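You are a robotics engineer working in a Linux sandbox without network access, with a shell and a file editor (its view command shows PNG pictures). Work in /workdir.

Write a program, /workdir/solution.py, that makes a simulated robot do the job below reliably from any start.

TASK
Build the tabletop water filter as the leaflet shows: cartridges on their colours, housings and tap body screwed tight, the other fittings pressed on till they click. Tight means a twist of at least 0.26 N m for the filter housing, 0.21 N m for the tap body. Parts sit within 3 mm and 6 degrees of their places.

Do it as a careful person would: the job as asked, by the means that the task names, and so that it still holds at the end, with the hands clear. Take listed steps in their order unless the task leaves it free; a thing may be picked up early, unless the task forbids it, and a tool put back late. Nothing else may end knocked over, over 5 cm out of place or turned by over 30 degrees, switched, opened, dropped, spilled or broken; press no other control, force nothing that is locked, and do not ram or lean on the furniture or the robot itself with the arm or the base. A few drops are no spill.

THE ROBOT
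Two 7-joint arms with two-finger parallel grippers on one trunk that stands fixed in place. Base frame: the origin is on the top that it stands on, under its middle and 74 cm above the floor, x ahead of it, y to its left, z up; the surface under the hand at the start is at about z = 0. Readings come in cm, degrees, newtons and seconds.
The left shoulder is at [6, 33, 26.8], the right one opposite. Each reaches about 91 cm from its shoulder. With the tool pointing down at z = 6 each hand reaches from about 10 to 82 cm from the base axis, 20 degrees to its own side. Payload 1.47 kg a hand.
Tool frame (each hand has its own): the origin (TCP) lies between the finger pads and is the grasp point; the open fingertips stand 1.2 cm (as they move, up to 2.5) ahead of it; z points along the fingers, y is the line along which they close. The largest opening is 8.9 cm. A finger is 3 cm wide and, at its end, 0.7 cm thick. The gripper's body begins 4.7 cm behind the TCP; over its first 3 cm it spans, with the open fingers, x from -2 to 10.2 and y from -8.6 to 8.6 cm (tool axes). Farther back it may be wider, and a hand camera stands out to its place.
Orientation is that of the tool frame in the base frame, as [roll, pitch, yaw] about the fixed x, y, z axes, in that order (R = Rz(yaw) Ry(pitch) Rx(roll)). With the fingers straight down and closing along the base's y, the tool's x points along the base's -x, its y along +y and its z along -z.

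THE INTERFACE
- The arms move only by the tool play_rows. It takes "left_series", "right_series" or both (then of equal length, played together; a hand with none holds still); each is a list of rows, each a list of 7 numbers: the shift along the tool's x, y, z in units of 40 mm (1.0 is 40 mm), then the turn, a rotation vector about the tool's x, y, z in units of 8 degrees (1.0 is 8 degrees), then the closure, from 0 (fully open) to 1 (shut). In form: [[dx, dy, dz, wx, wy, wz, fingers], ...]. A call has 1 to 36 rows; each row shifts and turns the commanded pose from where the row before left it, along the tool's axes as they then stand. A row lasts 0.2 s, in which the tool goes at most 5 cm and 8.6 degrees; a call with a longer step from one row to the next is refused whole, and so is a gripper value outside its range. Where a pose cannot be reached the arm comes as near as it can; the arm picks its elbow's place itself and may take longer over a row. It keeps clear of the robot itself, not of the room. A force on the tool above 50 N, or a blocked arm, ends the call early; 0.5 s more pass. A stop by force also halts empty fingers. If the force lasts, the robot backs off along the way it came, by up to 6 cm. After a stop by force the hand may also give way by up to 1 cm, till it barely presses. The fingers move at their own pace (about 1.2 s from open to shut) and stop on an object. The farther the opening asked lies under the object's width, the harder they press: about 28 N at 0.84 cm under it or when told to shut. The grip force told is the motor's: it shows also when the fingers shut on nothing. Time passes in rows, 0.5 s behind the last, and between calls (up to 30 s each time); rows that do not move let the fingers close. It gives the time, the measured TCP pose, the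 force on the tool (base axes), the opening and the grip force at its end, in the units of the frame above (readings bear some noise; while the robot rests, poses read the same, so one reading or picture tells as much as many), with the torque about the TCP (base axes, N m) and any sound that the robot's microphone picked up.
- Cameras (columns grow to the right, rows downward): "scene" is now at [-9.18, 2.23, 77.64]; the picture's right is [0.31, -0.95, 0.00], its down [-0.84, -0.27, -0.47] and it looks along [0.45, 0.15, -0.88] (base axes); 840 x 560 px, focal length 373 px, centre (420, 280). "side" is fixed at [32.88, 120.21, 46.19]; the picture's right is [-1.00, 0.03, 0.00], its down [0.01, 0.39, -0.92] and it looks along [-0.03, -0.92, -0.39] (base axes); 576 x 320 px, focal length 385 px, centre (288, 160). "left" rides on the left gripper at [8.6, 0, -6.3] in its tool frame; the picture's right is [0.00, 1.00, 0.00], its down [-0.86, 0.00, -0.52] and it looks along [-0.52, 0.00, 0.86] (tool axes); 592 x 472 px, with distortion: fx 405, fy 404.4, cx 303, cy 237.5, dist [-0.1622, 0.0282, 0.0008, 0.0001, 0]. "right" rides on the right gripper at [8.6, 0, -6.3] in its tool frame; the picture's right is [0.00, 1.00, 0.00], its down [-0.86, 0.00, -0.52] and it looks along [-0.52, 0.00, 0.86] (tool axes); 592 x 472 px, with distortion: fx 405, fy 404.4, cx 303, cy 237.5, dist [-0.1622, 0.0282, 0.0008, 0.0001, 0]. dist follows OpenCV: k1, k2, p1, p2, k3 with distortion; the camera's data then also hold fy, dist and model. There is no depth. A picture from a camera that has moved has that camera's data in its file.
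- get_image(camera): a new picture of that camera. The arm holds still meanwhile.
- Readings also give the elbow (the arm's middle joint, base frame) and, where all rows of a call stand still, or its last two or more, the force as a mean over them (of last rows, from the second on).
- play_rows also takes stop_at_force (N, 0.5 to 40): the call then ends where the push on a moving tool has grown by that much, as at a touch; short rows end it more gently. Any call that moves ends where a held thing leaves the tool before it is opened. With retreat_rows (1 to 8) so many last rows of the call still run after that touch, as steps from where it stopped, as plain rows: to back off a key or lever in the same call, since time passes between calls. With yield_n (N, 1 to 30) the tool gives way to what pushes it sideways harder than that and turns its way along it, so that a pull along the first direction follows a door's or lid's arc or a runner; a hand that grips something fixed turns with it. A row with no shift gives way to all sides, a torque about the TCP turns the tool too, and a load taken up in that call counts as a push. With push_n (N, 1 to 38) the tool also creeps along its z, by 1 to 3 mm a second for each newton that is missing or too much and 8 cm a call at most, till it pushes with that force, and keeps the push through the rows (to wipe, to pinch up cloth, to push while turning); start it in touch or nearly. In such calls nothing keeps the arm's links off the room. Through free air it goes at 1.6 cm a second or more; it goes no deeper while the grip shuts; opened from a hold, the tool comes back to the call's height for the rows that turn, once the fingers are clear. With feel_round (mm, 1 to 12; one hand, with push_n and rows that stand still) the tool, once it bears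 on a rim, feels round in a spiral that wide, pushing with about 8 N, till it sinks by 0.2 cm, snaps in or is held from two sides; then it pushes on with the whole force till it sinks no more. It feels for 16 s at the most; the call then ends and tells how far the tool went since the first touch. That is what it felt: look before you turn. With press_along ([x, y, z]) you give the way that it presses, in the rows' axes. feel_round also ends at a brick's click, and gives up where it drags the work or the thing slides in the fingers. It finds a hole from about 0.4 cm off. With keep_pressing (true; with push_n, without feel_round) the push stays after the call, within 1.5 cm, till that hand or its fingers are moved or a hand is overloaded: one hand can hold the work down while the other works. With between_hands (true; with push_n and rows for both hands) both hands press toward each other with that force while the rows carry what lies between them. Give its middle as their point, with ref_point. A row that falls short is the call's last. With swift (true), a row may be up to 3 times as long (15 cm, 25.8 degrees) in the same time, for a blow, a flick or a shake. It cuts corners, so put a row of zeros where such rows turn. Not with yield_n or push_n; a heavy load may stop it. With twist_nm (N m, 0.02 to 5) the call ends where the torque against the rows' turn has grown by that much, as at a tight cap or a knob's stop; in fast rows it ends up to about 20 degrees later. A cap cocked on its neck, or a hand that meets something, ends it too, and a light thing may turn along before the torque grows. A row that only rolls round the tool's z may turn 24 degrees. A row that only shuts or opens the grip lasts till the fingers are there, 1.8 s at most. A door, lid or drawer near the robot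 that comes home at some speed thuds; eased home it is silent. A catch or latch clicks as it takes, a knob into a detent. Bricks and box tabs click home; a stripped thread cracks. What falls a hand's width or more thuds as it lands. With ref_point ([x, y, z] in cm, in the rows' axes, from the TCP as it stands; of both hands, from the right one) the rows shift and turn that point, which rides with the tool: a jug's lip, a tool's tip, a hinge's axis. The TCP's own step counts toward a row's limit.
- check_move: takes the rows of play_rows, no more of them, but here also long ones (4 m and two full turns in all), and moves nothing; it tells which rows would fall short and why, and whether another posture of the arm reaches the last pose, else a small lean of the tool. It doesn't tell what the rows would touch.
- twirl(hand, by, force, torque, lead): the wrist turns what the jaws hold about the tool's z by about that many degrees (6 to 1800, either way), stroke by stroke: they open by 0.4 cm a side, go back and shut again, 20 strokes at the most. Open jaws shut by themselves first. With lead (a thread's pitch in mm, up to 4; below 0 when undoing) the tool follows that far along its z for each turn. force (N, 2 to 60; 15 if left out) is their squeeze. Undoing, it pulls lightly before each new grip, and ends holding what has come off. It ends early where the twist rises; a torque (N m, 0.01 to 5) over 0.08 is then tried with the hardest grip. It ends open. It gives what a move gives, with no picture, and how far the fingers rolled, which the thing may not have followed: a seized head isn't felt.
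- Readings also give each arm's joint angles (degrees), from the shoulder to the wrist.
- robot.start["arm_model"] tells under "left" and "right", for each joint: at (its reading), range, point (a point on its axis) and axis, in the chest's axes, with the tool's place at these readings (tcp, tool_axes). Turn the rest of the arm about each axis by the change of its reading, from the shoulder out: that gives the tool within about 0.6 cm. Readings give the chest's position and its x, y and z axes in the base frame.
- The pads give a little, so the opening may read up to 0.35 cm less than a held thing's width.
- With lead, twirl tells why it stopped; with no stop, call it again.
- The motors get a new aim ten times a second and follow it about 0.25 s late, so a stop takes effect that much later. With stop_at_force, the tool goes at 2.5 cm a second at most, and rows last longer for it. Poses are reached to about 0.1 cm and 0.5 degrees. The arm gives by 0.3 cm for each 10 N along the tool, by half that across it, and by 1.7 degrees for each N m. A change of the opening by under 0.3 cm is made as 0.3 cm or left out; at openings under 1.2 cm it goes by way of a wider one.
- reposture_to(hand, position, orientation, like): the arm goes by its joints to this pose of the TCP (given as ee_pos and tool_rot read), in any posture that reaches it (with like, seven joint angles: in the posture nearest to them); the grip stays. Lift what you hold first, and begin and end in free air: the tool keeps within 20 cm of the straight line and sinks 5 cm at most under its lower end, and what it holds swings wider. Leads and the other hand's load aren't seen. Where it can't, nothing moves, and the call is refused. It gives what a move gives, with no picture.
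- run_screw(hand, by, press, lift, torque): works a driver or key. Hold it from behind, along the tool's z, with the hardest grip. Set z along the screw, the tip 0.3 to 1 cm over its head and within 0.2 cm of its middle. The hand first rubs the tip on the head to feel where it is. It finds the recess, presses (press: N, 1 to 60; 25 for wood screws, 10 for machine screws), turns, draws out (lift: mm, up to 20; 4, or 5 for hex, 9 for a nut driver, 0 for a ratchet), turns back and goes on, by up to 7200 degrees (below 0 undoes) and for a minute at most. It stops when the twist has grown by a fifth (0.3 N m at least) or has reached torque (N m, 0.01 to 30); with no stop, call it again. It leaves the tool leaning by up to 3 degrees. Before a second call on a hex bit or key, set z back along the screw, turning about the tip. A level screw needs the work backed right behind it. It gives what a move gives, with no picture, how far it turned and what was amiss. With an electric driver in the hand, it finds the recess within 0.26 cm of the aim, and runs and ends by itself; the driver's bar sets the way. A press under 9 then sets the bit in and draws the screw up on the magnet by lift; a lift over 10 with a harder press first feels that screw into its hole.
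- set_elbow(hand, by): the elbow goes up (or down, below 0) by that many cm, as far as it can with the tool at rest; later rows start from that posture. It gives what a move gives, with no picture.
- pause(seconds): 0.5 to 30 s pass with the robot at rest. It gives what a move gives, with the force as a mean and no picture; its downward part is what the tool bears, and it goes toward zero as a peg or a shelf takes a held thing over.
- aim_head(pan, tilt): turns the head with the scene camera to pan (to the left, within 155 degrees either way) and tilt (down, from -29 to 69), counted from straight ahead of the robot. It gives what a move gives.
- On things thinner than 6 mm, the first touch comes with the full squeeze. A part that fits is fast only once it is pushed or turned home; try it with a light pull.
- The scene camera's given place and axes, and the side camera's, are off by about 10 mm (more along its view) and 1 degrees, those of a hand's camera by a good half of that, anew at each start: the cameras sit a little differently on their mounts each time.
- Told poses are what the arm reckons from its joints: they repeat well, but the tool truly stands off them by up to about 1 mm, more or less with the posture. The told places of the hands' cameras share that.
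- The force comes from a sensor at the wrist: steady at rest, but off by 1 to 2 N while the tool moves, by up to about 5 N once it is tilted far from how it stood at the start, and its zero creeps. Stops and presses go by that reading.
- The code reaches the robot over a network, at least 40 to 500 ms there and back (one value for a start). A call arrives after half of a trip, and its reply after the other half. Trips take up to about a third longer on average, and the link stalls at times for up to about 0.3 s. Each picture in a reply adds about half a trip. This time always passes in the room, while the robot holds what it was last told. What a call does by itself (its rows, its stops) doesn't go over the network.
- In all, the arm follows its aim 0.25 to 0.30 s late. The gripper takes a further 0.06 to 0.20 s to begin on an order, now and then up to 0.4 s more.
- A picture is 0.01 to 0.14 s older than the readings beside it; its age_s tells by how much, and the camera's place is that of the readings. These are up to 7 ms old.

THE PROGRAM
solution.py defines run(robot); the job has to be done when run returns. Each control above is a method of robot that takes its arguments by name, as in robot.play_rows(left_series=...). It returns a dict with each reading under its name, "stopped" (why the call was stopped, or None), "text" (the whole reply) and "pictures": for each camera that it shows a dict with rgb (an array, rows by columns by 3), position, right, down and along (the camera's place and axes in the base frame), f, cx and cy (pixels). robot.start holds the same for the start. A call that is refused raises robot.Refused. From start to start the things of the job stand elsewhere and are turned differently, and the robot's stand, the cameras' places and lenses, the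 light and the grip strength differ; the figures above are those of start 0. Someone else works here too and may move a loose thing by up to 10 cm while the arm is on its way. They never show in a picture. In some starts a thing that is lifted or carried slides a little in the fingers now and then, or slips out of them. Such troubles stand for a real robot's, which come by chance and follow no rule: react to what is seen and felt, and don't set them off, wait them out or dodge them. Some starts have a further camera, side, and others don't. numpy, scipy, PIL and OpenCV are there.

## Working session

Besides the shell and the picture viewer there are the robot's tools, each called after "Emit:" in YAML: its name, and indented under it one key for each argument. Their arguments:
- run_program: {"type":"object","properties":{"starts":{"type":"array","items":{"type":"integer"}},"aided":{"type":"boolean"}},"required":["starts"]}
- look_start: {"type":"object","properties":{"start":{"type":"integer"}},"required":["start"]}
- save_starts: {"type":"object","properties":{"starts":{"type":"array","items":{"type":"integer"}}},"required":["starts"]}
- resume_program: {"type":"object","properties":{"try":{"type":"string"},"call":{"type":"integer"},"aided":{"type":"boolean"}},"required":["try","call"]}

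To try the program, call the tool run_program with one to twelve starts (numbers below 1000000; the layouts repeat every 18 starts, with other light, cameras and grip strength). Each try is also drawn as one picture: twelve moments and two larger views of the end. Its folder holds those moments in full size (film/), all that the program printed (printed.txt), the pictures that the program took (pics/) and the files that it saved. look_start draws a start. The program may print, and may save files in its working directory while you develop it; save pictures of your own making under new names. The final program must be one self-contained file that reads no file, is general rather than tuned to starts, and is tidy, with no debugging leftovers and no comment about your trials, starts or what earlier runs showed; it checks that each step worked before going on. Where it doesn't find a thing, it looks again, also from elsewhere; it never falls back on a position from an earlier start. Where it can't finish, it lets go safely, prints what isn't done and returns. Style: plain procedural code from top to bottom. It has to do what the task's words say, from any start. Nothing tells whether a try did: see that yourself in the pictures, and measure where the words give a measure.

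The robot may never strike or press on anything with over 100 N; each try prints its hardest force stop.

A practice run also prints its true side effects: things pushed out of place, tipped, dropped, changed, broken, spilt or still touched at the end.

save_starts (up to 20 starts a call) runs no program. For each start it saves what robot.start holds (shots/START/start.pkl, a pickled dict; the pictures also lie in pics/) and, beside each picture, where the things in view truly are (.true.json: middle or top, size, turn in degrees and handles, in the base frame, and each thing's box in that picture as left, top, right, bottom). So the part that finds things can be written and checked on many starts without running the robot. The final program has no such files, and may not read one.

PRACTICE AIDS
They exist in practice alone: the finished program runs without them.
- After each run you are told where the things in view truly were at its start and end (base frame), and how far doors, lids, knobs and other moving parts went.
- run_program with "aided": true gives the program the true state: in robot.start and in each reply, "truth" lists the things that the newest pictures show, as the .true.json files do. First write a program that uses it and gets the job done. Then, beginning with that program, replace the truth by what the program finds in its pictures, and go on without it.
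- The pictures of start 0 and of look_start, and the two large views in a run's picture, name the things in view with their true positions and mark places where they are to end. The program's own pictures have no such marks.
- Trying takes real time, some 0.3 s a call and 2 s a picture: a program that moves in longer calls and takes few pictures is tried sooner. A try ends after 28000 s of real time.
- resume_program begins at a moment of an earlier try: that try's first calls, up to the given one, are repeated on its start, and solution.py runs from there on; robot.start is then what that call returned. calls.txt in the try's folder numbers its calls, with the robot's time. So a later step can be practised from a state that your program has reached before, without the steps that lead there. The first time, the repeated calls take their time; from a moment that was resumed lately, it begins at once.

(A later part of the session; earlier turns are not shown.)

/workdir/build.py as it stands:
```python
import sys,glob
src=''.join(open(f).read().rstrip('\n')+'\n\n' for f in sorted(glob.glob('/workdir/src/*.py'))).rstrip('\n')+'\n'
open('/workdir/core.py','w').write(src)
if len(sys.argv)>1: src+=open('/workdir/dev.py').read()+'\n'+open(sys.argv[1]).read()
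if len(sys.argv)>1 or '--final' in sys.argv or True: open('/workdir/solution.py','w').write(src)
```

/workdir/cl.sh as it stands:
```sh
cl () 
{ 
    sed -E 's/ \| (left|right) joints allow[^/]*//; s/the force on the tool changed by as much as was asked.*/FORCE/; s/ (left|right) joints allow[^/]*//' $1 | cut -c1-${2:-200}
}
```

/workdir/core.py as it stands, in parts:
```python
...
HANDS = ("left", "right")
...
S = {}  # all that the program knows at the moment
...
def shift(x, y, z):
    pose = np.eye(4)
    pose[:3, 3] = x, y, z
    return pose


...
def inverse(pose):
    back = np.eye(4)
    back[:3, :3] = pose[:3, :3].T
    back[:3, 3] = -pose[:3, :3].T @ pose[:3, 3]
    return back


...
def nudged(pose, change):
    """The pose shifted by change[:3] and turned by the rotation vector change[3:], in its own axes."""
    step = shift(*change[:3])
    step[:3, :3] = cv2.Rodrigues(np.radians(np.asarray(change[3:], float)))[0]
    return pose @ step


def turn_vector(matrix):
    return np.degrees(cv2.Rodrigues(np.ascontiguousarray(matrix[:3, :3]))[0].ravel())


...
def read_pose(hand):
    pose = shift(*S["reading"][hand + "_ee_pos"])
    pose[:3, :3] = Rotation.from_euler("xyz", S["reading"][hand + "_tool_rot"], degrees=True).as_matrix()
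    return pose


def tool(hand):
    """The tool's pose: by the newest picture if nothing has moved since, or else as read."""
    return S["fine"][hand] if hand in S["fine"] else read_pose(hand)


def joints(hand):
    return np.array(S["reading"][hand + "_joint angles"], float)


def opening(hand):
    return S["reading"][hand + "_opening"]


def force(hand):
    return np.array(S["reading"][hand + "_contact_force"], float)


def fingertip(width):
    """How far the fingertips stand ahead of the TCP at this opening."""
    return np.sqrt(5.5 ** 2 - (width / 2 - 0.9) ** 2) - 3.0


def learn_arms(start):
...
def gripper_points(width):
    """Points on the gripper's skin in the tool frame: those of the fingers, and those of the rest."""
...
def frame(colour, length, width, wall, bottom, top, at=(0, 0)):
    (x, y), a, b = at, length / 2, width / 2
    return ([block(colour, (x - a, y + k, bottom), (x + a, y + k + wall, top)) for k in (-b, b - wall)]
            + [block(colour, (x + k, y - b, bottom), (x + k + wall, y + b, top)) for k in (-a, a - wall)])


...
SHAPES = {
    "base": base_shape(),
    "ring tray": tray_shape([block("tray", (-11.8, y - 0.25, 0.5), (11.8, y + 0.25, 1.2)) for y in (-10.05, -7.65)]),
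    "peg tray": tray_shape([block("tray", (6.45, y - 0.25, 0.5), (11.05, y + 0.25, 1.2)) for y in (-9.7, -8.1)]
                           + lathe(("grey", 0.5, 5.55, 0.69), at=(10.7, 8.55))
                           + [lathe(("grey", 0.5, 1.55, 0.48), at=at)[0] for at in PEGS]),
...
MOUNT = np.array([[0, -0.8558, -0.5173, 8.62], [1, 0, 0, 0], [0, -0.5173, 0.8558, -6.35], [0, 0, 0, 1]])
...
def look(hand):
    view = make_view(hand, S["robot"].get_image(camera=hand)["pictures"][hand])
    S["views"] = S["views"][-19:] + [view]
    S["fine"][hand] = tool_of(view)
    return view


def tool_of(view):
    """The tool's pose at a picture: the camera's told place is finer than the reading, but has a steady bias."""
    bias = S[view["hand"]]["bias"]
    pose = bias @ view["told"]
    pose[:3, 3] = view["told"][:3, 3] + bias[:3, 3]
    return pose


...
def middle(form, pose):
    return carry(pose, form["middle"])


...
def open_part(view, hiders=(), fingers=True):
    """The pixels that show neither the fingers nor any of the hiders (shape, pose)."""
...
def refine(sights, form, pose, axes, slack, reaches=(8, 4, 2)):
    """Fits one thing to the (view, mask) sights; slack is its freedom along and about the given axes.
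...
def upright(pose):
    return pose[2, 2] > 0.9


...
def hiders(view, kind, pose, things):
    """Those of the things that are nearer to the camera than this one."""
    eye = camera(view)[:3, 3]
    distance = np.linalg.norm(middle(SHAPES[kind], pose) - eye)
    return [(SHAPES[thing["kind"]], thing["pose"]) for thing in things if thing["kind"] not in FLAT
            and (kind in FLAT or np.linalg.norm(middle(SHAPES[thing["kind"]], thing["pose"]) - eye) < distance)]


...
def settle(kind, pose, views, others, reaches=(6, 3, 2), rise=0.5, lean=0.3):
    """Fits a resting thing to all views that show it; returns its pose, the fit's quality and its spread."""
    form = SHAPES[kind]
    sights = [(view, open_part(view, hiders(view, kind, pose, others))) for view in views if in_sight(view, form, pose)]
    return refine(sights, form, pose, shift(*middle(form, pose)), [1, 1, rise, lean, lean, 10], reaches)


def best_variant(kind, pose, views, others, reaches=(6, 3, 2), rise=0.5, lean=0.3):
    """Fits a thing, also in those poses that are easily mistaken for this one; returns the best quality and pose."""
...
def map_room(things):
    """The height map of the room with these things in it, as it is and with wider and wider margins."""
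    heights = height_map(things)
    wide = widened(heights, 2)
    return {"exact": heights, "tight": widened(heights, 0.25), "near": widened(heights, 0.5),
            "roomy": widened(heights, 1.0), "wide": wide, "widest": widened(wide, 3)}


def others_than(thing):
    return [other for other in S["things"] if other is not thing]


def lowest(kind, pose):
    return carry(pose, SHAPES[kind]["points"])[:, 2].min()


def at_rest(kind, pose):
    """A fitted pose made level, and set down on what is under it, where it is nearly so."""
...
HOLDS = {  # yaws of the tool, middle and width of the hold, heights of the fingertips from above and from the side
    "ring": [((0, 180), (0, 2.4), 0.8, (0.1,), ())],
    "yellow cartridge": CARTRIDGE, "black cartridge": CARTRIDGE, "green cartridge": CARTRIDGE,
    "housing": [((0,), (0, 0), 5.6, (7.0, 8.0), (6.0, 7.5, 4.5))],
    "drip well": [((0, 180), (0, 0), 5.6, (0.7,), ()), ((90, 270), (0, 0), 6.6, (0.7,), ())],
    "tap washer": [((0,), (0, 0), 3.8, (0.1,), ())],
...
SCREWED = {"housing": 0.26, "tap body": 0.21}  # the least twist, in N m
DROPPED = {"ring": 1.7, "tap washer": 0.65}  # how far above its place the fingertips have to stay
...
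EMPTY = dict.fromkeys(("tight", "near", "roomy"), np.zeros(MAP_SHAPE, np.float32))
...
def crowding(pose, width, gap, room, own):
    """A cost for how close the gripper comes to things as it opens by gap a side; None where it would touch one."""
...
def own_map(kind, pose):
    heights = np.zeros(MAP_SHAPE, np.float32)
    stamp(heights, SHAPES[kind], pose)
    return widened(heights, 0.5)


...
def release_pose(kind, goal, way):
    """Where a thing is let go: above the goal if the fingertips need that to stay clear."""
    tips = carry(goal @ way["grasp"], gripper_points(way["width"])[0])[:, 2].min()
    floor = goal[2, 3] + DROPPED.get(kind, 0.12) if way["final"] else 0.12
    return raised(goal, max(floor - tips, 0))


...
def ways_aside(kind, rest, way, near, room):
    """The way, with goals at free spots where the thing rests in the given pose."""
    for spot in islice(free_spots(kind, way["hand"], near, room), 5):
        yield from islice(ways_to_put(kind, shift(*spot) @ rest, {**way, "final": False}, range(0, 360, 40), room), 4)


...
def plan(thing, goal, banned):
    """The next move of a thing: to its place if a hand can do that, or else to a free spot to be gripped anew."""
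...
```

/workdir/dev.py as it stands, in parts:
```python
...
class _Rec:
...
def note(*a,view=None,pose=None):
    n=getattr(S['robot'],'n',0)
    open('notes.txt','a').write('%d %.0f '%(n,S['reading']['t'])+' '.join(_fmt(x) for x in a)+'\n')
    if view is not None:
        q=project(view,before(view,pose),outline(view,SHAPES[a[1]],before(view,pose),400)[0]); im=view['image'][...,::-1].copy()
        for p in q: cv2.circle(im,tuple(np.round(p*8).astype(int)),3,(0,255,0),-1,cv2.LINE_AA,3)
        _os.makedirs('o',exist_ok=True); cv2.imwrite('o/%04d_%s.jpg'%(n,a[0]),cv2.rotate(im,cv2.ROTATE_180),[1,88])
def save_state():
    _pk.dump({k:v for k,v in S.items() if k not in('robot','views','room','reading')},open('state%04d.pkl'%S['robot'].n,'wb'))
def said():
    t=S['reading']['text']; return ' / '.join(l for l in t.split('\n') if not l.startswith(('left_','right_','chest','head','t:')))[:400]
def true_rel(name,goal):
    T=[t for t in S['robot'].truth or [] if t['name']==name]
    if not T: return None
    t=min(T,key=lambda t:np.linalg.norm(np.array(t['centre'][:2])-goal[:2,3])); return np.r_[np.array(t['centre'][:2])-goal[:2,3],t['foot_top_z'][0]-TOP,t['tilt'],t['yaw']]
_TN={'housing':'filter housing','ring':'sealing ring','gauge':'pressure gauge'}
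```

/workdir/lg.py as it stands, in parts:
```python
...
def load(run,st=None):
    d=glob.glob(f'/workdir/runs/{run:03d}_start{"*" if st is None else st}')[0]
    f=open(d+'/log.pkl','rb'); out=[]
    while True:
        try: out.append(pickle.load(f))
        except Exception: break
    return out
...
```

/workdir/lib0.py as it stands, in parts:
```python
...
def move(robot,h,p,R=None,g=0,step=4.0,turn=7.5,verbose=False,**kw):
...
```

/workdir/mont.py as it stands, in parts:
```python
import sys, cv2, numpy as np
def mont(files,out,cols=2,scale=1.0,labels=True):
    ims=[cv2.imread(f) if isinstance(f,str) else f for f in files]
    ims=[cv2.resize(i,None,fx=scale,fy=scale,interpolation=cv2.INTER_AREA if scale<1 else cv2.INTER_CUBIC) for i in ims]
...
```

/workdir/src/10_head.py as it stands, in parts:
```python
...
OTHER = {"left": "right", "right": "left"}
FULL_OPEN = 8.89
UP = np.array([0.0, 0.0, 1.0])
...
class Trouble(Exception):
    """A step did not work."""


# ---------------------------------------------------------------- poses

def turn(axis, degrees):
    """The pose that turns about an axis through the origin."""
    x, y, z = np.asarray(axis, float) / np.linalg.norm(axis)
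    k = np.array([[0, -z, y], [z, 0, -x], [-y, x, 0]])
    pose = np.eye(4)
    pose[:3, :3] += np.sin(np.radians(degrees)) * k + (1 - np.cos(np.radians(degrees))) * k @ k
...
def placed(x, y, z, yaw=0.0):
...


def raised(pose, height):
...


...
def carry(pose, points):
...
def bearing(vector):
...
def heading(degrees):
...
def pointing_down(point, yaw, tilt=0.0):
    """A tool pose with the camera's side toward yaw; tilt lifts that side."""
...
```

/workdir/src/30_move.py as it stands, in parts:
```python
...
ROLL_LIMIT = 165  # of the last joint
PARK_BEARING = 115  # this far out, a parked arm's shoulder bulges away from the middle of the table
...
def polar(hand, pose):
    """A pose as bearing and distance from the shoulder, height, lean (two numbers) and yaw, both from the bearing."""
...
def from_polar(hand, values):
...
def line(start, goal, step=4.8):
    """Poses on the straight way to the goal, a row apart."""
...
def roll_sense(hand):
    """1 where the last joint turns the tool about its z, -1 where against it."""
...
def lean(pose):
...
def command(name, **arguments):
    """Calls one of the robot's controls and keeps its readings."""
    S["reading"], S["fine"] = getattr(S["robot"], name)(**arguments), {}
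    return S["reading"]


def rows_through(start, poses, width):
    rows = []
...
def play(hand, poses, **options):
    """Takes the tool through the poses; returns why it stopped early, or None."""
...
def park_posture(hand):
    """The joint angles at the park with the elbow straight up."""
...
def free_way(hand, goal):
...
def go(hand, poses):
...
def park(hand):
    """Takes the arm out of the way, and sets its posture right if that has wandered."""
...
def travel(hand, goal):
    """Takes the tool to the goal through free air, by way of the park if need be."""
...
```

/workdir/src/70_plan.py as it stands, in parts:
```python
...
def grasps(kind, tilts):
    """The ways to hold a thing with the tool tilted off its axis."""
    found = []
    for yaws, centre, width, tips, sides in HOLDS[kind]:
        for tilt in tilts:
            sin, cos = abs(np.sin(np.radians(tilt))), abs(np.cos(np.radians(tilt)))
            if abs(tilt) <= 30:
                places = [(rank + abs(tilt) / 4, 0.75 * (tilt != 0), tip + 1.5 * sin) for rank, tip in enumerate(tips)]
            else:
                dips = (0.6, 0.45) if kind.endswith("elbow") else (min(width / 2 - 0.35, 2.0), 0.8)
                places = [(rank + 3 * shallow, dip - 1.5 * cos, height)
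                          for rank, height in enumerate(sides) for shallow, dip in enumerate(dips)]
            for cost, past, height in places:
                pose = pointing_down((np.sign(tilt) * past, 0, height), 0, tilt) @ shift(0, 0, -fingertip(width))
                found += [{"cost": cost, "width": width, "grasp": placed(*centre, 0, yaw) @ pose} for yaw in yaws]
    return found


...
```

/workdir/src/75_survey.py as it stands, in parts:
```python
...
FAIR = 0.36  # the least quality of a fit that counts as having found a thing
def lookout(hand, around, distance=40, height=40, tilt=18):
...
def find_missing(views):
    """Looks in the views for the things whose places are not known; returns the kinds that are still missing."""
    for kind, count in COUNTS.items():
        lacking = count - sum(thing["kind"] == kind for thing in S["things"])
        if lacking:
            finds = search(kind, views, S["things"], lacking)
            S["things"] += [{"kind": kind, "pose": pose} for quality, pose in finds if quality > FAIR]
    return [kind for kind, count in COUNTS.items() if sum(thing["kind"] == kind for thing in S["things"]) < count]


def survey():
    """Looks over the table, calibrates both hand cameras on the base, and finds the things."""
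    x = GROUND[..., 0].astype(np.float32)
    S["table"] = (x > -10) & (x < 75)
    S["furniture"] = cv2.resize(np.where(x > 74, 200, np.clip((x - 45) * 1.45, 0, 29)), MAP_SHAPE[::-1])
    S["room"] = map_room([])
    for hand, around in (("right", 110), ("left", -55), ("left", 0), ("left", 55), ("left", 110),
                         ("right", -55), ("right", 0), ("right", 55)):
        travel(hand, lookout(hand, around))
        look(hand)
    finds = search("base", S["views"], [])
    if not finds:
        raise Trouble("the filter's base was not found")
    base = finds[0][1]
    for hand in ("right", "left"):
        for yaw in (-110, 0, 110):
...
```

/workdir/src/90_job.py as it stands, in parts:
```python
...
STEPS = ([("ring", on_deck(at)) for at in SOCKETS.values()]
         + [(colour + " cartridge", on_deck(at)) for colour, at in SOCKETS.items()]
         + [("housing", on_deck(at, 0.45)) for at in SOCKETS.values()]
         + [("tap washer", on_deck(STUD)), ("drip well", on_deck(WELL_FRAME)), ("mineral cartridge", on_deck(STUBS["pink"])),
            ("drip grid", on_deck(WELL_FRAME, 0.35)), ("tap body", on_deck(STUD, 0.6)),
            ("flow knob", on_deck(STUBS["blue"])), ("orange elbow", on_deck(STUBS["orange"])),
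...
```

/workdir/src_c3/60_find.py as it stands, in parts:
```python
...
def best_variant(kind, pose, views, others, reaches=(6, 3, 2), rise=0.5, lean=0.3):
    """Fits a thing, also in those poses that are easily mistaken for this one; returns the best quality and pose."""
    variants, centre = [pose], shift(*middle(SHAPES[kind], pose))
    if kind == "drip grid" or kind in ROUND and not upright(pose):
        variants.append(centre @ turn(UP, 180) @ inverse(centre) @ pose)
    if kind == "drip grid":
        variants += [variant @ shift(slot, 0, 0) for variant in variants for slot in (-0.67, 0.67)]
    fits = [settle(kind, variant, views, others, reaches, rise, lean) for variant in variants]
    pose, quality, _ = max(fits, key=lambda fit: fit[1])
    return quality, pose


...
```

```bash
cd /workdir; . ./cl.sh; cl runs/007_start4/notes.txt 200 | grep -v " see \| down \| base " | tail -22; cl runs/007_start8/notes.txt 200 | grep -A8 "PLAN gauge" | tail -4;  cl runs/007_start8/notes.txt 200 | grep "push\|touch"; cl runs/007_start9/notes.txt 200 | tail -12
```

```text
203 372 true [-0.16 -0.50 1.20 3.00 59.0] [-0.37 -0.10 -3.80 0 -90.0]
207 381 stroke dz -0.90 xy [-0.22 -0.32] F [-6.80 1.70 10.0] M [0.14 0.67 0.13] open 5.52/ stops so far: 1, the hardest at 50 N
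208 381 true [-0.26 -0.60 1.20 3.00 -31.0] [-0.37 -0.10 -3.80 0 -90.0]
212 390 stroke dz -1.35 xy [-0.09 -0.22] F [-4.70 1.90 7.50] M [0.06 0.42 0.08] open 5.52/ stops so far: 1, the hardest at 50 N
213 390 true [-0.06 -0.50 1.30 2.00 -120.0] [-0.37 -0.10 -3.80 0 -90.0]
217 400 stroke dz -1.52 xy [-0.15 -0.31] F [-5.50 1.90 7.30] M [0.06 0.48 0.07] open 5.55/ stops so far: 1, the hardest at 50 N
218 400 true [-0.16 -0.60 1.20 3.00 150.0] [-0.37 -0.10 -3.80 0 -90.0]
222 408 stroke dz -1.79 xy [-0.19 -0.34] F [-7.10 2.00 8.50] M [0.05 0.60 0.09] open 5.52/ stops so far: 1, the hardest at 50 N
223 408 true [-0.16 -0.60 1.20 3.00 59.0] [-0.37 -0.10 -3.80 0 -90.0]
227 418 stroke dz -2.04 xy [-0.46 -0.52] F [-10.6 -0.60 9.70] M [-0.05 0.77 0.14] open 5.52/ stops so far: 1, the hardest at 50 N
228 418 true [-0.36 -0.70 1.10 5.00 -30.0] [-0.37 -0.10 -3.80 0 -90.0]
232 426 stroke dz -2.50 xy [-0.43 -0.12] F [-7.20 2.70 6.00] M [0.71 1.07 0.07] open 5.55/ stops so far: 1, the hardest at 50 N
233 426 true [-0.16 0 1.00 0 -120.0] [-0.37 -0.10 -3.80 0 -90.0]
237 435 stroke dz -2.62 xy [-0.44 -0.15] F [-7.60 2.80 8.10] M [0.46 1.32 0.06] open 5.61/ stops so far: 1, the hardest at 50 N
238 435 true [-0.16 0 1.00 0 178.0] [-0.37 -0.10 -3.80 0 -90.0]
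242 442 stroke dz -2.68 xy [-0.43 -0.13] F [-7.20 4.00 8.80] M [0.54 1.28 0.07] open 5.61/ stops so far: 1, the hardest at 50 N
243 442 true [-0.16 0 0.90 0 110.0] [-0.37 -0.10 -3.80 0 -90.0]
247 450 stroke dz -2.76 xy [-0.42 -0.15] F [-9.90 7.00 10.8] M [0.37 1.22 0.09] open 5.67/ stops so far: 1, the hardest at 50 N
248 450 true [-0.16 0 0.90 0 31.0] [-0.37 -0.10 -3.80 0 -90.0]
252 459 stroke dz -2.90 xy [-0.38 -0.17] F [-8.90 5.60 8.00] M [0.32 1.19 0.08] open 5.79/ stops so far: 1, the hardest at 50 N
253 459 true [-0.16 0 0.80 0 -37.0] [-0.37 -0.10 -3.80 0 -90.0]
259 466 after housing 0.23 [-0.07 -0.23 -2.86 -0.34 -0.25 58.3] true [-0.16 0 0.90 0 -3.00]
45 108 touch dz 1.43 xy [0.05 0.07] F [-0.30 -0.40 0.30] M [-0.01 -0.04 -0.01] open 3.72/ stopped in row 6 (right hand): FORCE
59 137 touch dz 0.06 xy [-0.04 0.07] F [-0.40 0.10 0.30] M [0.04 0.02 0] open 6.60/ stopped in row 8 (right hand): FORCE
207 448 see spout 0.42 [-0.01 -0.03 0.01 -0.20 0.30 0.33]
209 450 see spout 0.45 [0.29 0 -0.21 -0.46 1.13 -1.62]
210 454 down spout [0 0.06 -0.02 -0.10 0.10 -0.25] None
211 456 grip spout 1.24 27.8
213 459 held spout 0.37 [-0.07 -0.03 -0.02 -0.04 -3.43 -0.04] [0.15 0.03 0.09 0.32 1.36 0.50]
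213 459 base base 0.76 [-0.05 -0.01 -0.04 0 0 -0.01] [0.01 0.02 0.04 0.05 0.05 0.09]
214 461 near dz 1.76 xy [0.01 -0.04] F [0.20 0.10 -0.50] M [0.02 0.04 0.01] open 1.24
215 465 touch dz -0.46 xy [0.05 -0.03] F [0 0.10 -0.50] M [0.03 0 0.01] open 1.24
216 467 push10 dz -3.03 xy [-0.01 0.09] F [0.20 0.10 -0.50] M [0.03 0.04 0.01] open 1.24
217 470 push20 dz -4.08 xy [0.12 0.52] F [-1.70 -2.70 18.3] M [-0.06 0.16 0.02] open 1.24
218 472 push30 dz -4.32 xy [0.18 1.05] F [-2.70 1.20 27.6] M [0.13 0.29 0.02] open 1.24
221 475 after spout 0.15 [-1.08 0.36 -4.52 -0.19 0.57 -2.36] true None
```

```bash
cd /workdir; cat > t14.py <<'E'
from dv import *
E=[];R=[]
for st in (1,4,8,9):
    L=lg.load(7,st); S.clear(); S.update(reading=L[0][2],views=[],fine={}); learn_arms(L[0][2]); st_=pickle.load(open('runs/007_start%d/state0035.pkl'%st,'rb'))
    for h in HANDS: S[h]=st_[h]
    def fine(i,j):
        S['reading']=L[j][2]; h=L[i][1]['camera']; p=L[i][2]['pictures'][h]
        eye=shift(*p['position']); eye[:3,:3]=Rotation.from_matrix(np.array([p['right'],p['down'],p['along']]).T).as_matrix()
        return tool_of({'hand':h,'told':eye@inverse(MOUNT)}),read_pose(h)
    for i in range(38,len(L)-2):
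        if L[i][0]=='get_image' and L[i+1][0]=='play_rows' and L[i+2][0]=='get_image' and L[i-1][0]=='play_rows' and L[i][1]==L[i+2][1] and L[i][1]['camera'] in HANDS:
            h=L[i][1]['camera']
            if h+'_series' not in L[i+1][1]: continue
            a,ra=fine(i,i-1); b,rb=fine(i+2,i+1); T=a
            for r in L[i+1][1][h+'_series']: T=nudged(T,np.r_[np.array(r[:3])*4,np.array(r[3:6])*8])
            if np.linalg.norm(T[:3,3]-a[:3,3])<10 and not L[i+1][2]['stopped']: E.append(np.r_[b[:3,3]-T[:3,3],turn_vector(b@inverse(T))]); R.append(np.r_[rb[:3,3]-b[:3,3],turn_vector(rb@inverse(b))])
E=np.array(E);R=np.array(R); np.set_printoptions(precision=3); print(len(E),E.mean(0),E.std(0)); print(R.mean(0),R.std(0)); print(E[:8])
E
python3 t14.py; . ./cl.sh; cl runs/007_start9/notes.txt 200 | grep -A11 "PLAN gauge.*True" | tail -6
```

```text
114 257 base base 0.72 [0.04 0.01 0.01 0 0 -0.03] [0.01 0.01 0.01 0.04 0.05 0.05]
115 259 near dz 1.72 xy [-0.01 0.01] F [-0.20 -0.10 -0.60] M [0.02 -0.02 0.01] open 3.96
116 263 touch dz 0.20 xy [-0.03 0.05] F [-0.40 -0.40 0.50] M [0.03 -0.02 0.01] open 3.96/ stopped in row 13 (right hand): FORCE
117 265 push10 dz 0.15 xy [-0.02 0.05] F [-2.50 -4.70 9.60] M [-0.02 0.02 0] open 3.96
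118 267 push20 dz 0.01 xy [0.02 0.04] F [-3.50 -9.10 19.5] M [-0.14 -0.01 -0.01] open 3.96/ heard: snap
119 269 push30 dz -0.59 xy [0.12 0.22] F [-3.10 -8.20 25.4] M [-0.13 0.01 -0.06] open 3.93Traceback (most recent call last):
  File "/workdir/t14.py", line 4, in <module>
    L=lg.load(7,st); S.clear(); S.update(reading=L[0][2],views=[],fine={}); learn_arms(L[0][2]); st_=pickle.load(open('runs/007_start%d/state0035.pkl'%st,'rb'))
                                                                                                                 ~~~~^^^^^^^^^^^^^^^^^^^^^^^^^^^^^^^^^^^^^^^^^^
FileNotFoundError: [Errno 2] No such file or directory: 'runs/007_start9/state0035.pkl'
```

```bash
cd /workdir; sed -i "s#open('runs/007_start%d/state0035.pkl'%st,'rb')#open(sorted(__import__('glob').glob('runs/007_start%d/state*.pkl'%st))[0],'rb')#" t14.py; python3 t14.py
```

```text
36 [ 0.011 -0.004 -0.005  0.021 -0.009 -0.029] [0.043 0.043 0.044 0.124 0.195 0.185]
[ 0.006  0.003 -0.004 -0.008  0.022 -0.027] [0.038 0.027 0.044 0.045 0.044 0.038]
[[-0.045  0.063 -0.014  0.048 -0.216 -0.413]
 [-0.006  0.007 -0.017  0.025 -0.076 -0.006]
 [-0.044 -0.071 -0.039 -0.171 -0.391 -0.089]
 [ 0.004 -0.014  0.002 -0.107  0.042  0.209]
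 [-0.015 -0.089  0.068 -0.119 -0.246 -0.042]
 [-0.056  0.051  0.034  0.026 -0.03  -0.09 ]
 [ 0.051  0.073  0.018 -0.123 -0.006 -0.146]
 [-0.03   0.016 -0.027  0.101  0.01   0.204]]
```

```bash
cd /workdir; cat > src/80_handle.py <<'E'

# ---------------------------------------------------------------- taking a thing

def set_grip(hand, width):
    S[hand]["grip"] = width
    command("play_rows", **{hand + "_series": rows_through(np.eye(4), [np.eye(4)], width)})


def rise(hand, height):
    go(hand, line(tool(hand), raised(tool(hand), height)))


def lower(hand, aim, newtons, slow=1.0):
    """Goes over the aim and down to it, slowly on the last stretch, till a touch; returns how far it stays above it."""
    height = max(tool(hand)[2, 3] - aim[2, 3], 0)
    over, near = raised(aim, height), raised(aim, min(slow, height))
    play(hand, line(tool(hand), over) + line(over, near, 0.5) + line(near, aim, 0.2), stop_at_force=newtons)
    return tool(hand)[2, 3] - aim[2, 3]


def holds_it(way):
    return max(way["width"] - (0.75 if way["width"] < 1 else 0.45), 0.1) < opening(way["hand"]) < way["width"] + 0.35


def take(thing, way):
    """Looks at a thing from just above it, and grips it."""
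    hand, kind, grasp, others = way["hand"], thing["kind"], way["grasp"], others_than(thing)
    park(OTHER[hand])
    S[hand]["grip"] = way["width"] + 2 * way["gap"]
    top = carry(thing["pose"], SHAPES[kind]["points"])[:, 2].max()
    tips = carry(thing["pose"] @ grasp, gripper_points(way["width"])[0])[:, 2].min()
    travel(hand, raised(thing["pose"] @ grasp, max(top + 1.5 - tips, 3.5)))
    view = look(hand)
    quality, pose = best_variant(kind, thing["pose"], [view], others, (20, 10, 5, 3), 0.3, 4)
    pose = settle(kind, at_rest(kind, pose), [view], others, (3, 2), 0.03, 0.3)[0]
    note("see", kind, quality, inverse(thing["pose"]) @ pose, view=view, pose=pose)
    if quality < FAIR - 0.05 * S["searches"]:
        raise Lost("the %s is not where it was" % kind)
    change, thing["pose"] = inverse(thing["pose"]) @ pose, pose
    S["room"] = map_room(others)
    if (np.linalg.norm(change[:3, 3]) > 2 or np.linalg.norm(turn_vector(change)) > 15
            or crowding(raised(pose @ grasp, 0.1), way["width"], way["gap"] - 0.15, S["room"], own_map(kind, pose)) is None):
        raise Moved("the %s lies differently" % kind)
    short = lower(hand, pose @ grasp, 6, 0.6)
    note("down", kind, short, inverse(pose @ grasp) @ tool(hand), S["reading"]["stopped"])
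    if short > (0.15 if kind in DROPPED else 0.4):
        raise Trouble("the fingers met something beside the %s" % kind)
    held = inverse(grasp) @ inverse(pose) @ raised(pose, -short)
    set_grip(hand, 0)
    note("grip", kind, opening(hand), S["reading"][hand + "_gripper_force"])
    if not holds_it(way):
        raise Trouble("the fingers did not get the %s" % kind)
    hold(hand, kind, held)


def hold(hand, kind, held):
    """Keeps the pose of a thing in the tool's frame."""
    S[hand]["held"], S[hand]["load"] = held, carry(held, SHAPES[kind]["points"][::3])


def find_in_hand(view, kind, way):
    """Finds how the thing sits in the fingers; returns whether it has slid."""
    hand, form, sights = way["hand"], SHAPES[kind], [(view, open_part(view))]
    pads, pose = tool(hand) @ shift(0, 0, fingertip(way["width"]) - 1), tool(hand) @ S[hand]["held"]
    soft = 5 if kind == "ring" else 1
    slack = [0.25, 0.05 * soft, 0.08, 0.7 * soft, 4, 3]
    best, quality, _ = refine(sights, form, pose, pads, slack, (14, 8, 4, 2, 2))
    slack[2], downs = 0.3, [-UP, pads[:3, 2]][:1 + (lean(pads) > 20)]
    slid = [refine(sights, form, shift(*down * far) @ pads @ turn((0, 1, 0), angle) @ inverse(pads) @ pose, pads, slack, (12, 5))
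            for down in downs for far in (0.4, 0.9, 1.4) for angle in (0, -8, 8, -16, 16)]
    other, other_quality, _ = refine(sights, form, max(slid, key=lambda fit: fit[1])[0], pads, slack, (4, 2, 2))
    note("held", kind, quality, inverse(pads) @ best @ inverse(pose) @ pads, "|", other_quality, inverse(pads) @ other @ inverse(pose) @ pads, view=view, pose=other if other_quality > 1.15 * quality + 0.02 else best)
    if other_quality > 1.15 * quality + 0.02:
        best = other
    hold(hand, kind, inverse(tool(hand)) @ best)
    change = inverse(pose) @ best
    return np.linalg.norm(change[:3, 3]) > 0.5 or np.linalg.norm(turn_vector(change)) > 5


def find_base(view, way):
    """Fits the base anew, and moves the way's goal and all that is mounted with it."""
    base, form = S["base"]["pose"], SHAPES["base"]
    sights = [(view, open_part(view, hiders(view, "base", base, S["things"])))]
    pose, quality, _ = refine(sights, form, base, shift(*way["goal"][:3, 3]), [0.3, 0.3, 0.1, 0.05, 0.05, 1], (10, 5, 3, 2))
    if quality < 0.4:
        wide = refine(sights, form, base, shift(*way["goal"][:3, 3]), [2, 2, 0.1, 0.05, 0.05, 6], (50, 30, 16, 8, 4, 2))
        pose, quality = wide[:2] if wide[1] > 1.3 * quality else (pose, quality)
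    goal = pose @ inverse(base) @ way["goal"]
    note("base", "base", quality, inverse(way["goal"]) @ goal, view=view if quality < 0.45 else None, pose=pose)
    way["goal"] = goal
    for thing in S["things"]:
        if thing is S["base"] or thing.get("mounted"):
            thing["pose"] = pose @ inverse(base) @ thing["pose"]


# ---------------------------------------------------------------- putting it down

ENTRY = {"ring": 0, "yellow cartridge": 2.35, "black cartridge": 2.35, "green cartridge": 2.35, "housing": 0.9,
         "drip well": 0.5, "tap washer": 1.0, "drip grid": 1.45, "tap body": 0.95}  # where a thing may first meet its seat
PRESSED = ("mineral cartridge", "flow knob", "gauge", "orange elbow", "red elbow", "spout")


def aim_of(kind, way):
    """The tool's pose for letting the thing go."""
    way["grasp"] = inverse(S[way["hand"]]["held"])
    return release_pose(kind, way["goal"], way) @ way["grasp"]


def bring(thing, way, height):
    """Carries the thing to that height over its goal, and there sees where exactly both are."""
    hand, kind = way["hand"], thing["kind"]
    for _ in range(3):
        travel(hand, raised(aim_of(kind, way), height))
        if not sight(thing, way):
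            return
        if crowding(aim_of(kind, way), way["width"], 0.2, S["room"], EMPTY["near"]) is None:
            raise Trouble("the %s has slid in the fingers" % kind)


def sight(thing, way):
    """Takes a picture of the held thing over its goal; returns whether it has slid."""
    hand = way["hand"]
    if opening(hand) < way["width"] / 8:
        raise Lost("the %s has slipped out" % thing["kind"])
    view = look(hand)
    slid = find_in_hand(view, thing["kind"], way)
    thing["pose"] = tool(hand) @ S[hand]["held"]
    if way["final"]:
        find_base(view, way)
    return slid


def let_go(thing, way):
    hand = way["hand"]
    thing["pose"] = at_rest(thing["kind"], tool(hand) @ S[hand]["held"])
    S[hand]["load"] = None
    set_grip(hand, max(opening(hand), way["width"]) + 0.6)
    rise(hand, 7)


def set_down(thing, way):
    """Leaves the thing at a free spot."""
    bring(thing, way, 2.5)
    short = lower(way["hand"], raised(aim_of(thing["kind"], way), -0.4), 4) - 0.4
    note("set", thing["kind"], short)
    if short > 0.5:
        raise Trouble("the spot for the %s is not free" % thing["kind"])
    let_go(thing, way)


def feel(hand):
    """Feels round on a rim till the held thing sinks in."""
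    down = -tool(hand)[2, :3]
    command("play_rows", **{hand + "_series": rows_through(np.eye(4), [np.eye(4)] * 3, 0)},
            push_n=8, feel_round=4, press_along=down.tolist())
    note("feel", said(), force(hand))
    play(hand, [raised(tool(hand), 0.2)])


def insert(thing, way):
    """Brings the thing onto its seat, as far as it goes without force."""
    hand, kind = way["hand"], thing["kind"]
    entry = ENTRY.get(kind, 1.3)
    beyond = 0 if kind in DROPPED else 0.3
    if kind == "housing":
        bring(thing, way, 11)
        if lower(hand, raised(aim_of(kind, way), entry + 2), 5, 0) > 0.5 or sight(thing, way):
            raise Trouble("the housing does not go over its cartridge")
    else:
        bring(thing, way, entry + 2.2)
    aim = aim_of(kind, way)
    short = lower(hand, raised(aim, -beyond), 4, entry + beyond + 0.3) - beyond
    note("touch", kind, short, tool(hand)[:2, 3] - aim[:2, 3], said(), force(hand))
    limit = entry + 0.35 if kind in SCREWED else max(0.3, min(entry - 0.5, 0.7))
    if short > limit and kind not in SCREWED and kind != "ring":
        feel(hand)
        short = lower(hand, raised(tool(hand), aim[2, 3] - beyond - tool(hand)[2, 3]), 4, 3) - beyond
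        note("felt", kind, short, tool(hand)[:2, 3] - aim[:2, 3])
    if short > limit:
        raise Trouble("the %s does not go onto its seat" % kind)


def press(thing, way):
    """Presses the thing on till it clicks."""
    hand = way["hand"]
    lower(hand, raised(tool(hand), -1.4), 22, 2)
    note("press", thing["kind"], tool(hand)[2, 3] - aim_of(thing["kind"], way)[2, 3], S["heard"], said(), force(hand))


def about(point, degrees):
    """The pose that turns about the upright through a point."""
    return placed(*point, degrees) @ shift(*-point)


def free_turn(hand, pose, width, sense):
    """How far the upright tool can turn from the pose, to the left (1) or to the right (-1), up to 270 degrees."""
    roll = joints(hand)[6] + roll_sense(hand) * turn_vector(inverse(tool(hand)) @ pose)[2]
    for angle in range(10, 271, 10):
        if (abs(roll - roll_sense(hand) * sense * angle) > ROLL_LIMIT - 8
                or crowding(pose @ turn(UP, -sense * angle), width, 0.3, S["room"], EMPTY["near"]) is None):
            return angle - 10
    return 270


def screw(thing, way):
    """Screws the thing on, stroke by stroke, till it is tight."""
    hand, kind, width, axis = way["hand"], thing["kind"], way["width"], way["goal"][:3, 3]
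    height, turned = axis[2] + HOLDS[kind][0][3][-1] + fingertip(width) + 0.2, 0
    while turned < 1700:
        start = tool(hand)
        span = max(free_turn(hand, pointing_down((*axis[:2], height), bearing(start[:3, 0])), width, -1), 20)
        stopped = play(hand, [about(axis, -angle) @ start for angle in np.linspace(0, span, int(span / 8.3) + 2)[1:]],
                       push_n=5, twist_nm=1.35 * SCREWED[kind])
        turned += (bearing(start[:3, 0]) - bearing(tool(hand)[:3, 0]) + 20) % 360 - 20
        note("stroke", kind, span, turned, tool(hand)[2, 3] - start[2, 3], force(hand), S["reading"][hand + "_torque"], said())
        if stopped:
            return
        set_grip(hand, width + 0.7)
        upright_tool = pointing_down((*axis[:2], height), bearing(tool(hand)[:3, 0]))
        back = free_turn(hand, upright_tool, width, 1)
        count = int(back / 23.9) + 1
        rows = rows_through(tool(hand), line(tool(hand), upright_tool), width + 0.7)
        rows += [[0, 0, 0, 0, 0, -back / count / 8, rows[0][6]]] * count + [[0] * 6 + rows[0][6:], [0] * 6 + [1]]
        S[hand]["grip"] = 0
        command("play_rows", **{hand + "_series": rows})
    raise Trouble("the %s does not come tight" % kind)


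def in_place(thing, way):
    """Whether a picture shows the thing in its place."""
    kind, view = thing["kind"], look(way["hand"])
    thing["pose"] = way["goal"]
    find_base(view, way)
    sights = [(view, open_part(view, hiders(view, kind, way["goal"], others_than(thing))))]
    pose, quality, _ = refine(sights, SHAPES[kind], way["goal"], way["goal"], [0.1, 0.1, 0.5, 2, 2, 8], (14, 8, 4, 2, 2))
    note("after", kind, quality, inverse(way["goal"]) @ pose, "true", true_rel(_TN.get(kind, kind), way["goal"]), view=view, pose=pose)
    thing["pose"] = way["goal"]
    return True


def fit(thing, way):
    """Puts the held thing in its place; returns whether it is there in the end."""
    S["heard"] = ""
    insert(thing, way)
    if thing["kind"] in PRESSED:
        press(thing, way)
    if thing["kind"] in SCREWED:
        screw(thing, way)
    let_go(thing, way)
    return in_place(thing, way)
E
python3 - <<'E'
p='/workdir/src/10_head.py'; s=open(p).read()
s=s.replace('''    """A step did not work."""
''','''    """A step did not work."""


class Moved(Trouble):
    """A thing was seen to lie otherwise than was thought."""


class Lost(Trouble):
    """A thing is neither in the fingers nor where it was."""
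''')
open(p,'w').write(s)
p='/workdir/src/30_move.py'; s=open(p).read()
s=s.replace('''    S["reading"], S["fine"] = getattr(S["robot"], name)(**arguments), {}
''','''    S["reading"], S["fine"] = getattr(S["robot"], name)(**arguments), {}
    S["heard"] += str(S["reading"].get("heard") or "")
    if "left the tool" in (S["reading"].get("stopped") or ""):
        raise Lost("it has slipped out of the fingers")
''')
open(p,'w').write(s)
p='/workdir/src/75_survey.py'; s=open(p).read()
s=s.replace('''{"kind": kind, "pose": pose} for quality''','''{"kind": kind, "pose": at_rest(kind, pose)} for quality''')
s=s.replace('''    for hand, around in (("right", 110), ("left", -55), ("left", 0), ("left", 55), ("left", 110),
                         ("right", -55), ("right", 0), ("right", 55)):''','''    for hand, around in (("right", 110), ("left", -55), ("left", 0), ("left", 55), ("left", 110),
                         ("right", -55), ("right", 0), ("right", 55)):''')
s+='''

def look_from(places):
    """Takes a picture from each (hand, pose) that can be reached."""
    views = []
    for hand, pose in places:
        park(OTHER[hand])
        S[hand]["grip"] = FULL_OPEN
        way = free_way(hand, pose)
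        if way:
            go(hand, way[0])
            views.append(look(hand))
    return views


def over(hand, point, yaw):
    """A place from which the hand's camera looks down on a point."""
    place = polar(hand, pointing_down(point, 0))
    return hand, from_polar(hand, [place[0], np.clip(place[1] + 4, 30, 62), 25, 0, 0, yaw])


def seek(kind, hand=None, point=None):
    """Looks for a missing thing: round the point where it was last, then all over the table from two heights."""
    S["searches"] += 1
    S["room"] = map_room(S["things"])
    rounds = [[(who, lookout(who, around, distance, height, tilt)) for who in HANDS for around in arounds]
              for arounds, distance, height, tilt in (((-40, 0, 40, 80), 48, 30, 10), ((-70, -20, 20, 60, 120), 32, 28, 0))]
    if hand:
        rounds = [[over(hand, point, 0)], [over(hand, point + 10 * heading(yaw), yaw - 120) for yaw in (0, 120, 240)]] + rounds
    for places in rounds:
        if kind not in find_missing(look_from(places)):
            return
'''
open(p,'w').write(s)
p='/workdir/src/90_job.py'; s=open(p).read()
s+='''

def choose(kind, goal, banned):
    """A loose thing of the kind, and the way for its next move."""
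    if not any(thing["kind"] == kind and not thing.get("mounted") for thing in S["things"]):
        seek(kind)
    loose = [thing for thing in S["things"] if thing["kind"] == kind and not thing.get("mounted")]
    trouble = Trouble("it was not found")
    for thing in sorted(loose, key=lambda thing: not upright(thing["pose"])):
        try:
            return thing, plan(thing, goal, banned)
        except Trouble as error:
            trouble = error
    raise trouble


def free_hand(thing, way):
    """After a step that failed: leaves the hand empty and clear, with what it held standing at a free spot."""
    hand, kind = way["hand"], thing["kind"]
    if S[hand]["load"] is None:
        if opening(hand) < way["width"] + 0.4:
            set_grip(hand, way["width"] + 2 * way["gap"])
        rise(hand, 5)
        return
    rise(hand, 11 if kind == "housing" else 4)
    way["grasp"], rest = inverse(S[hand]["held"]), way["goal"]
    rest = shift(*-middle(SHAPES[kind], rest)[:2], -lowest(kind, rest)) @ rest
    for aside in islice(ways_aside(kind, rest, way, tool(hand)[:3, 3] * (1, 1, 0), S["room"]), 20):
        if free_way(hand, aim_of(kind, aside)):
            return set_down(thing, aside)
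    raise Trouble("there is no free spot for it")


def mount(kind, place):
    """Puts a thing of the kind in its place on the base, by way of free spots where it has to be gripped anew."""
    banned, S["searches"] = [], 0
    for _ in range(12):
        thing, way = choose(kind, S["base"]["pose"] @ place, banned)
        hand, at = way["hand"], thing["pose"] @ way["grasp"]
        note("PLAN", kind, hand, way["final"], lean(at), lean(way["goal"] @ way["grasp"]), way["width"], way["gap"], thing["pose"][:3, 3])
        S["room"] = map_room(S["things"])
        try:
            try:
                take(thing, way)
                if not way["final"]:
                    set_down(thing, way)
                elif fit(thing, way):
                    thing["mounted"] = True
                    return
            except Lost:
                raise
            except Moved as trouble:
                note("MOVED", trouble)
            except Trouble as trouble:
                note("TROUBLE", trouble, said())
                banned.append((hand, at))
                free_hand(thing, way)
        except Lost as trouble:
            note("LOST", trouble, said())
            last = thing["pose"] if S[hand]["load"] is None else tool(hand) @ S[hand]["held"]
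            S["things"], S[hand]["load"] = others_than(thing), None
            seek(kind, hand, middle(SHAPES[kind], last))
    raise Trouble("it did not go on in many tries")


def run(robot):
    S.clear()
    S.update(robot=robot, reading=robot.start, views=[], fine={}, heard="")
    learn_arms(robot.start)
    for hand in HANDS:
        S[hand]["parked"] = park_posture(hand)
    steps = list(STEPS)
    try:
        survey()
        while steps:
            mount(*steps[0])
            steps.pop(0)
    except (Trouble, robot.Refused) as trouble:
        print("Stopped (%s). Not done: %s." % (trouble, ", ".join(kind for kind, _ in steps)))
    S["room"] = map_room(S["things"])
    for hand in HANDS:
        park(hand)
'''
open(p,'w').write(s)
E
cat > x/full.py <<'E'
def _start(robot):
    robot=_Rec(robot); S.clear(); S.update(robot=robot,reading=robot.start,views=[],fine={},heard='',searches=0)
    return robot
def _steps(which):
    for k in which:
        kind,loc=STEPS[k]; S['step']=k; save_state()
        try: mount(kind,loc)
        except Exception as e:
            note('ERROR',kind,repr(e),_tb.format_exc()[-400:] if not isinstance(e,Trouble) else '',said()); print('ERR',kind,repr(e)[:60])
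            if any(S[h]['load'] is not None for h in HANDS): return
    S['room']=map_room(S['things'])
    for h in HANDS: park(h)
def run(robot):
    t0=_tm.time(); robot=_start(robot); learn_arms(robot.start)
    for h in HANDS: S[h]['parked']=park_posture(h)
    survey(); note('things',[t['kind'][:5] for t in S['things']])
    _steps(WHICH.get(_ST,range(len(STEPS))))
    print(round(S['reading']['t']),round(_tm.time()-t0),round(_tm.process_time()))
WHICH={}
E
cat x/full.py > x/e1.py; cat >> x/e1.py <<'E'
WHICH={12:[0,1,2,3,6],13:[9,10,11,12,13,18],14:[0,14,15,16,17,11]}
PRESSED=PRESSED+('drip well','drip grid')
def press(thing,way):
    hand=way['hand']; aim=aim_of(thing['kind'],way)
    for f in (8,13,18,24,30):
        lower(hand,raised(tool(hand),-(f*.03+.4)),f,2); note('press',f,tool(hand)[2,3]-aim[2,3],S['heard'],said(),force(hand))
        if S['heard']: break
E
python3 build.py x/e1.py; python3 -c "import solution"
```

```text
(no output)
```

```bash
cd /workdir; python3 - <<'E'
p='/workdir/src/80_handle.py'; s=open(p).read()
s=s.replace('''    short = lower(hand, pose @ grasp, 6, 0.6)
''','''    beyond = 0.25 if kind == "ring" else 0
    short = lower(hand, raised(pose @ grasp, -beyond), 6, 0.6) - beyond
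''')
s=s.replace('''axis[2] + HOLDS[kind][0][3][-1] + fingertip(width) + 0.2''','''axis[2] + way["tips"] + fingertip(width) + 0.1''')
open(p,'w').write(s)
p='/workdir/src/70_plan.py'; s=open(p).read()
s=s.replace('''found += [{"cost": cost, "width": width, "grasp": placed(*centre, 0, yaw) @ pose} for yaw in yaws]''','''found += [{"cost": cost, "width": width, "tips": height, "grasp": placed(*centre, 0, yaw) @ pose} for yaw in yaws]''')
open(p,'w').write(s)
p='/workdir/src/60_find.py'; s=open(p).read()
s=s.replace('''    if kind == "drip grid":
        variants +=''','''    if kind.endswith("elbow") and not upright(pose):
        variants += [pose @ turn(UP, roll) for roll in (-25, 25)]
    if kind == "drip grid":
        variants +=''')
open(p,'w').write(s)
E
python3 build.py x/e1.py; python3 -c "import solution"
```

```text
(no output)
```

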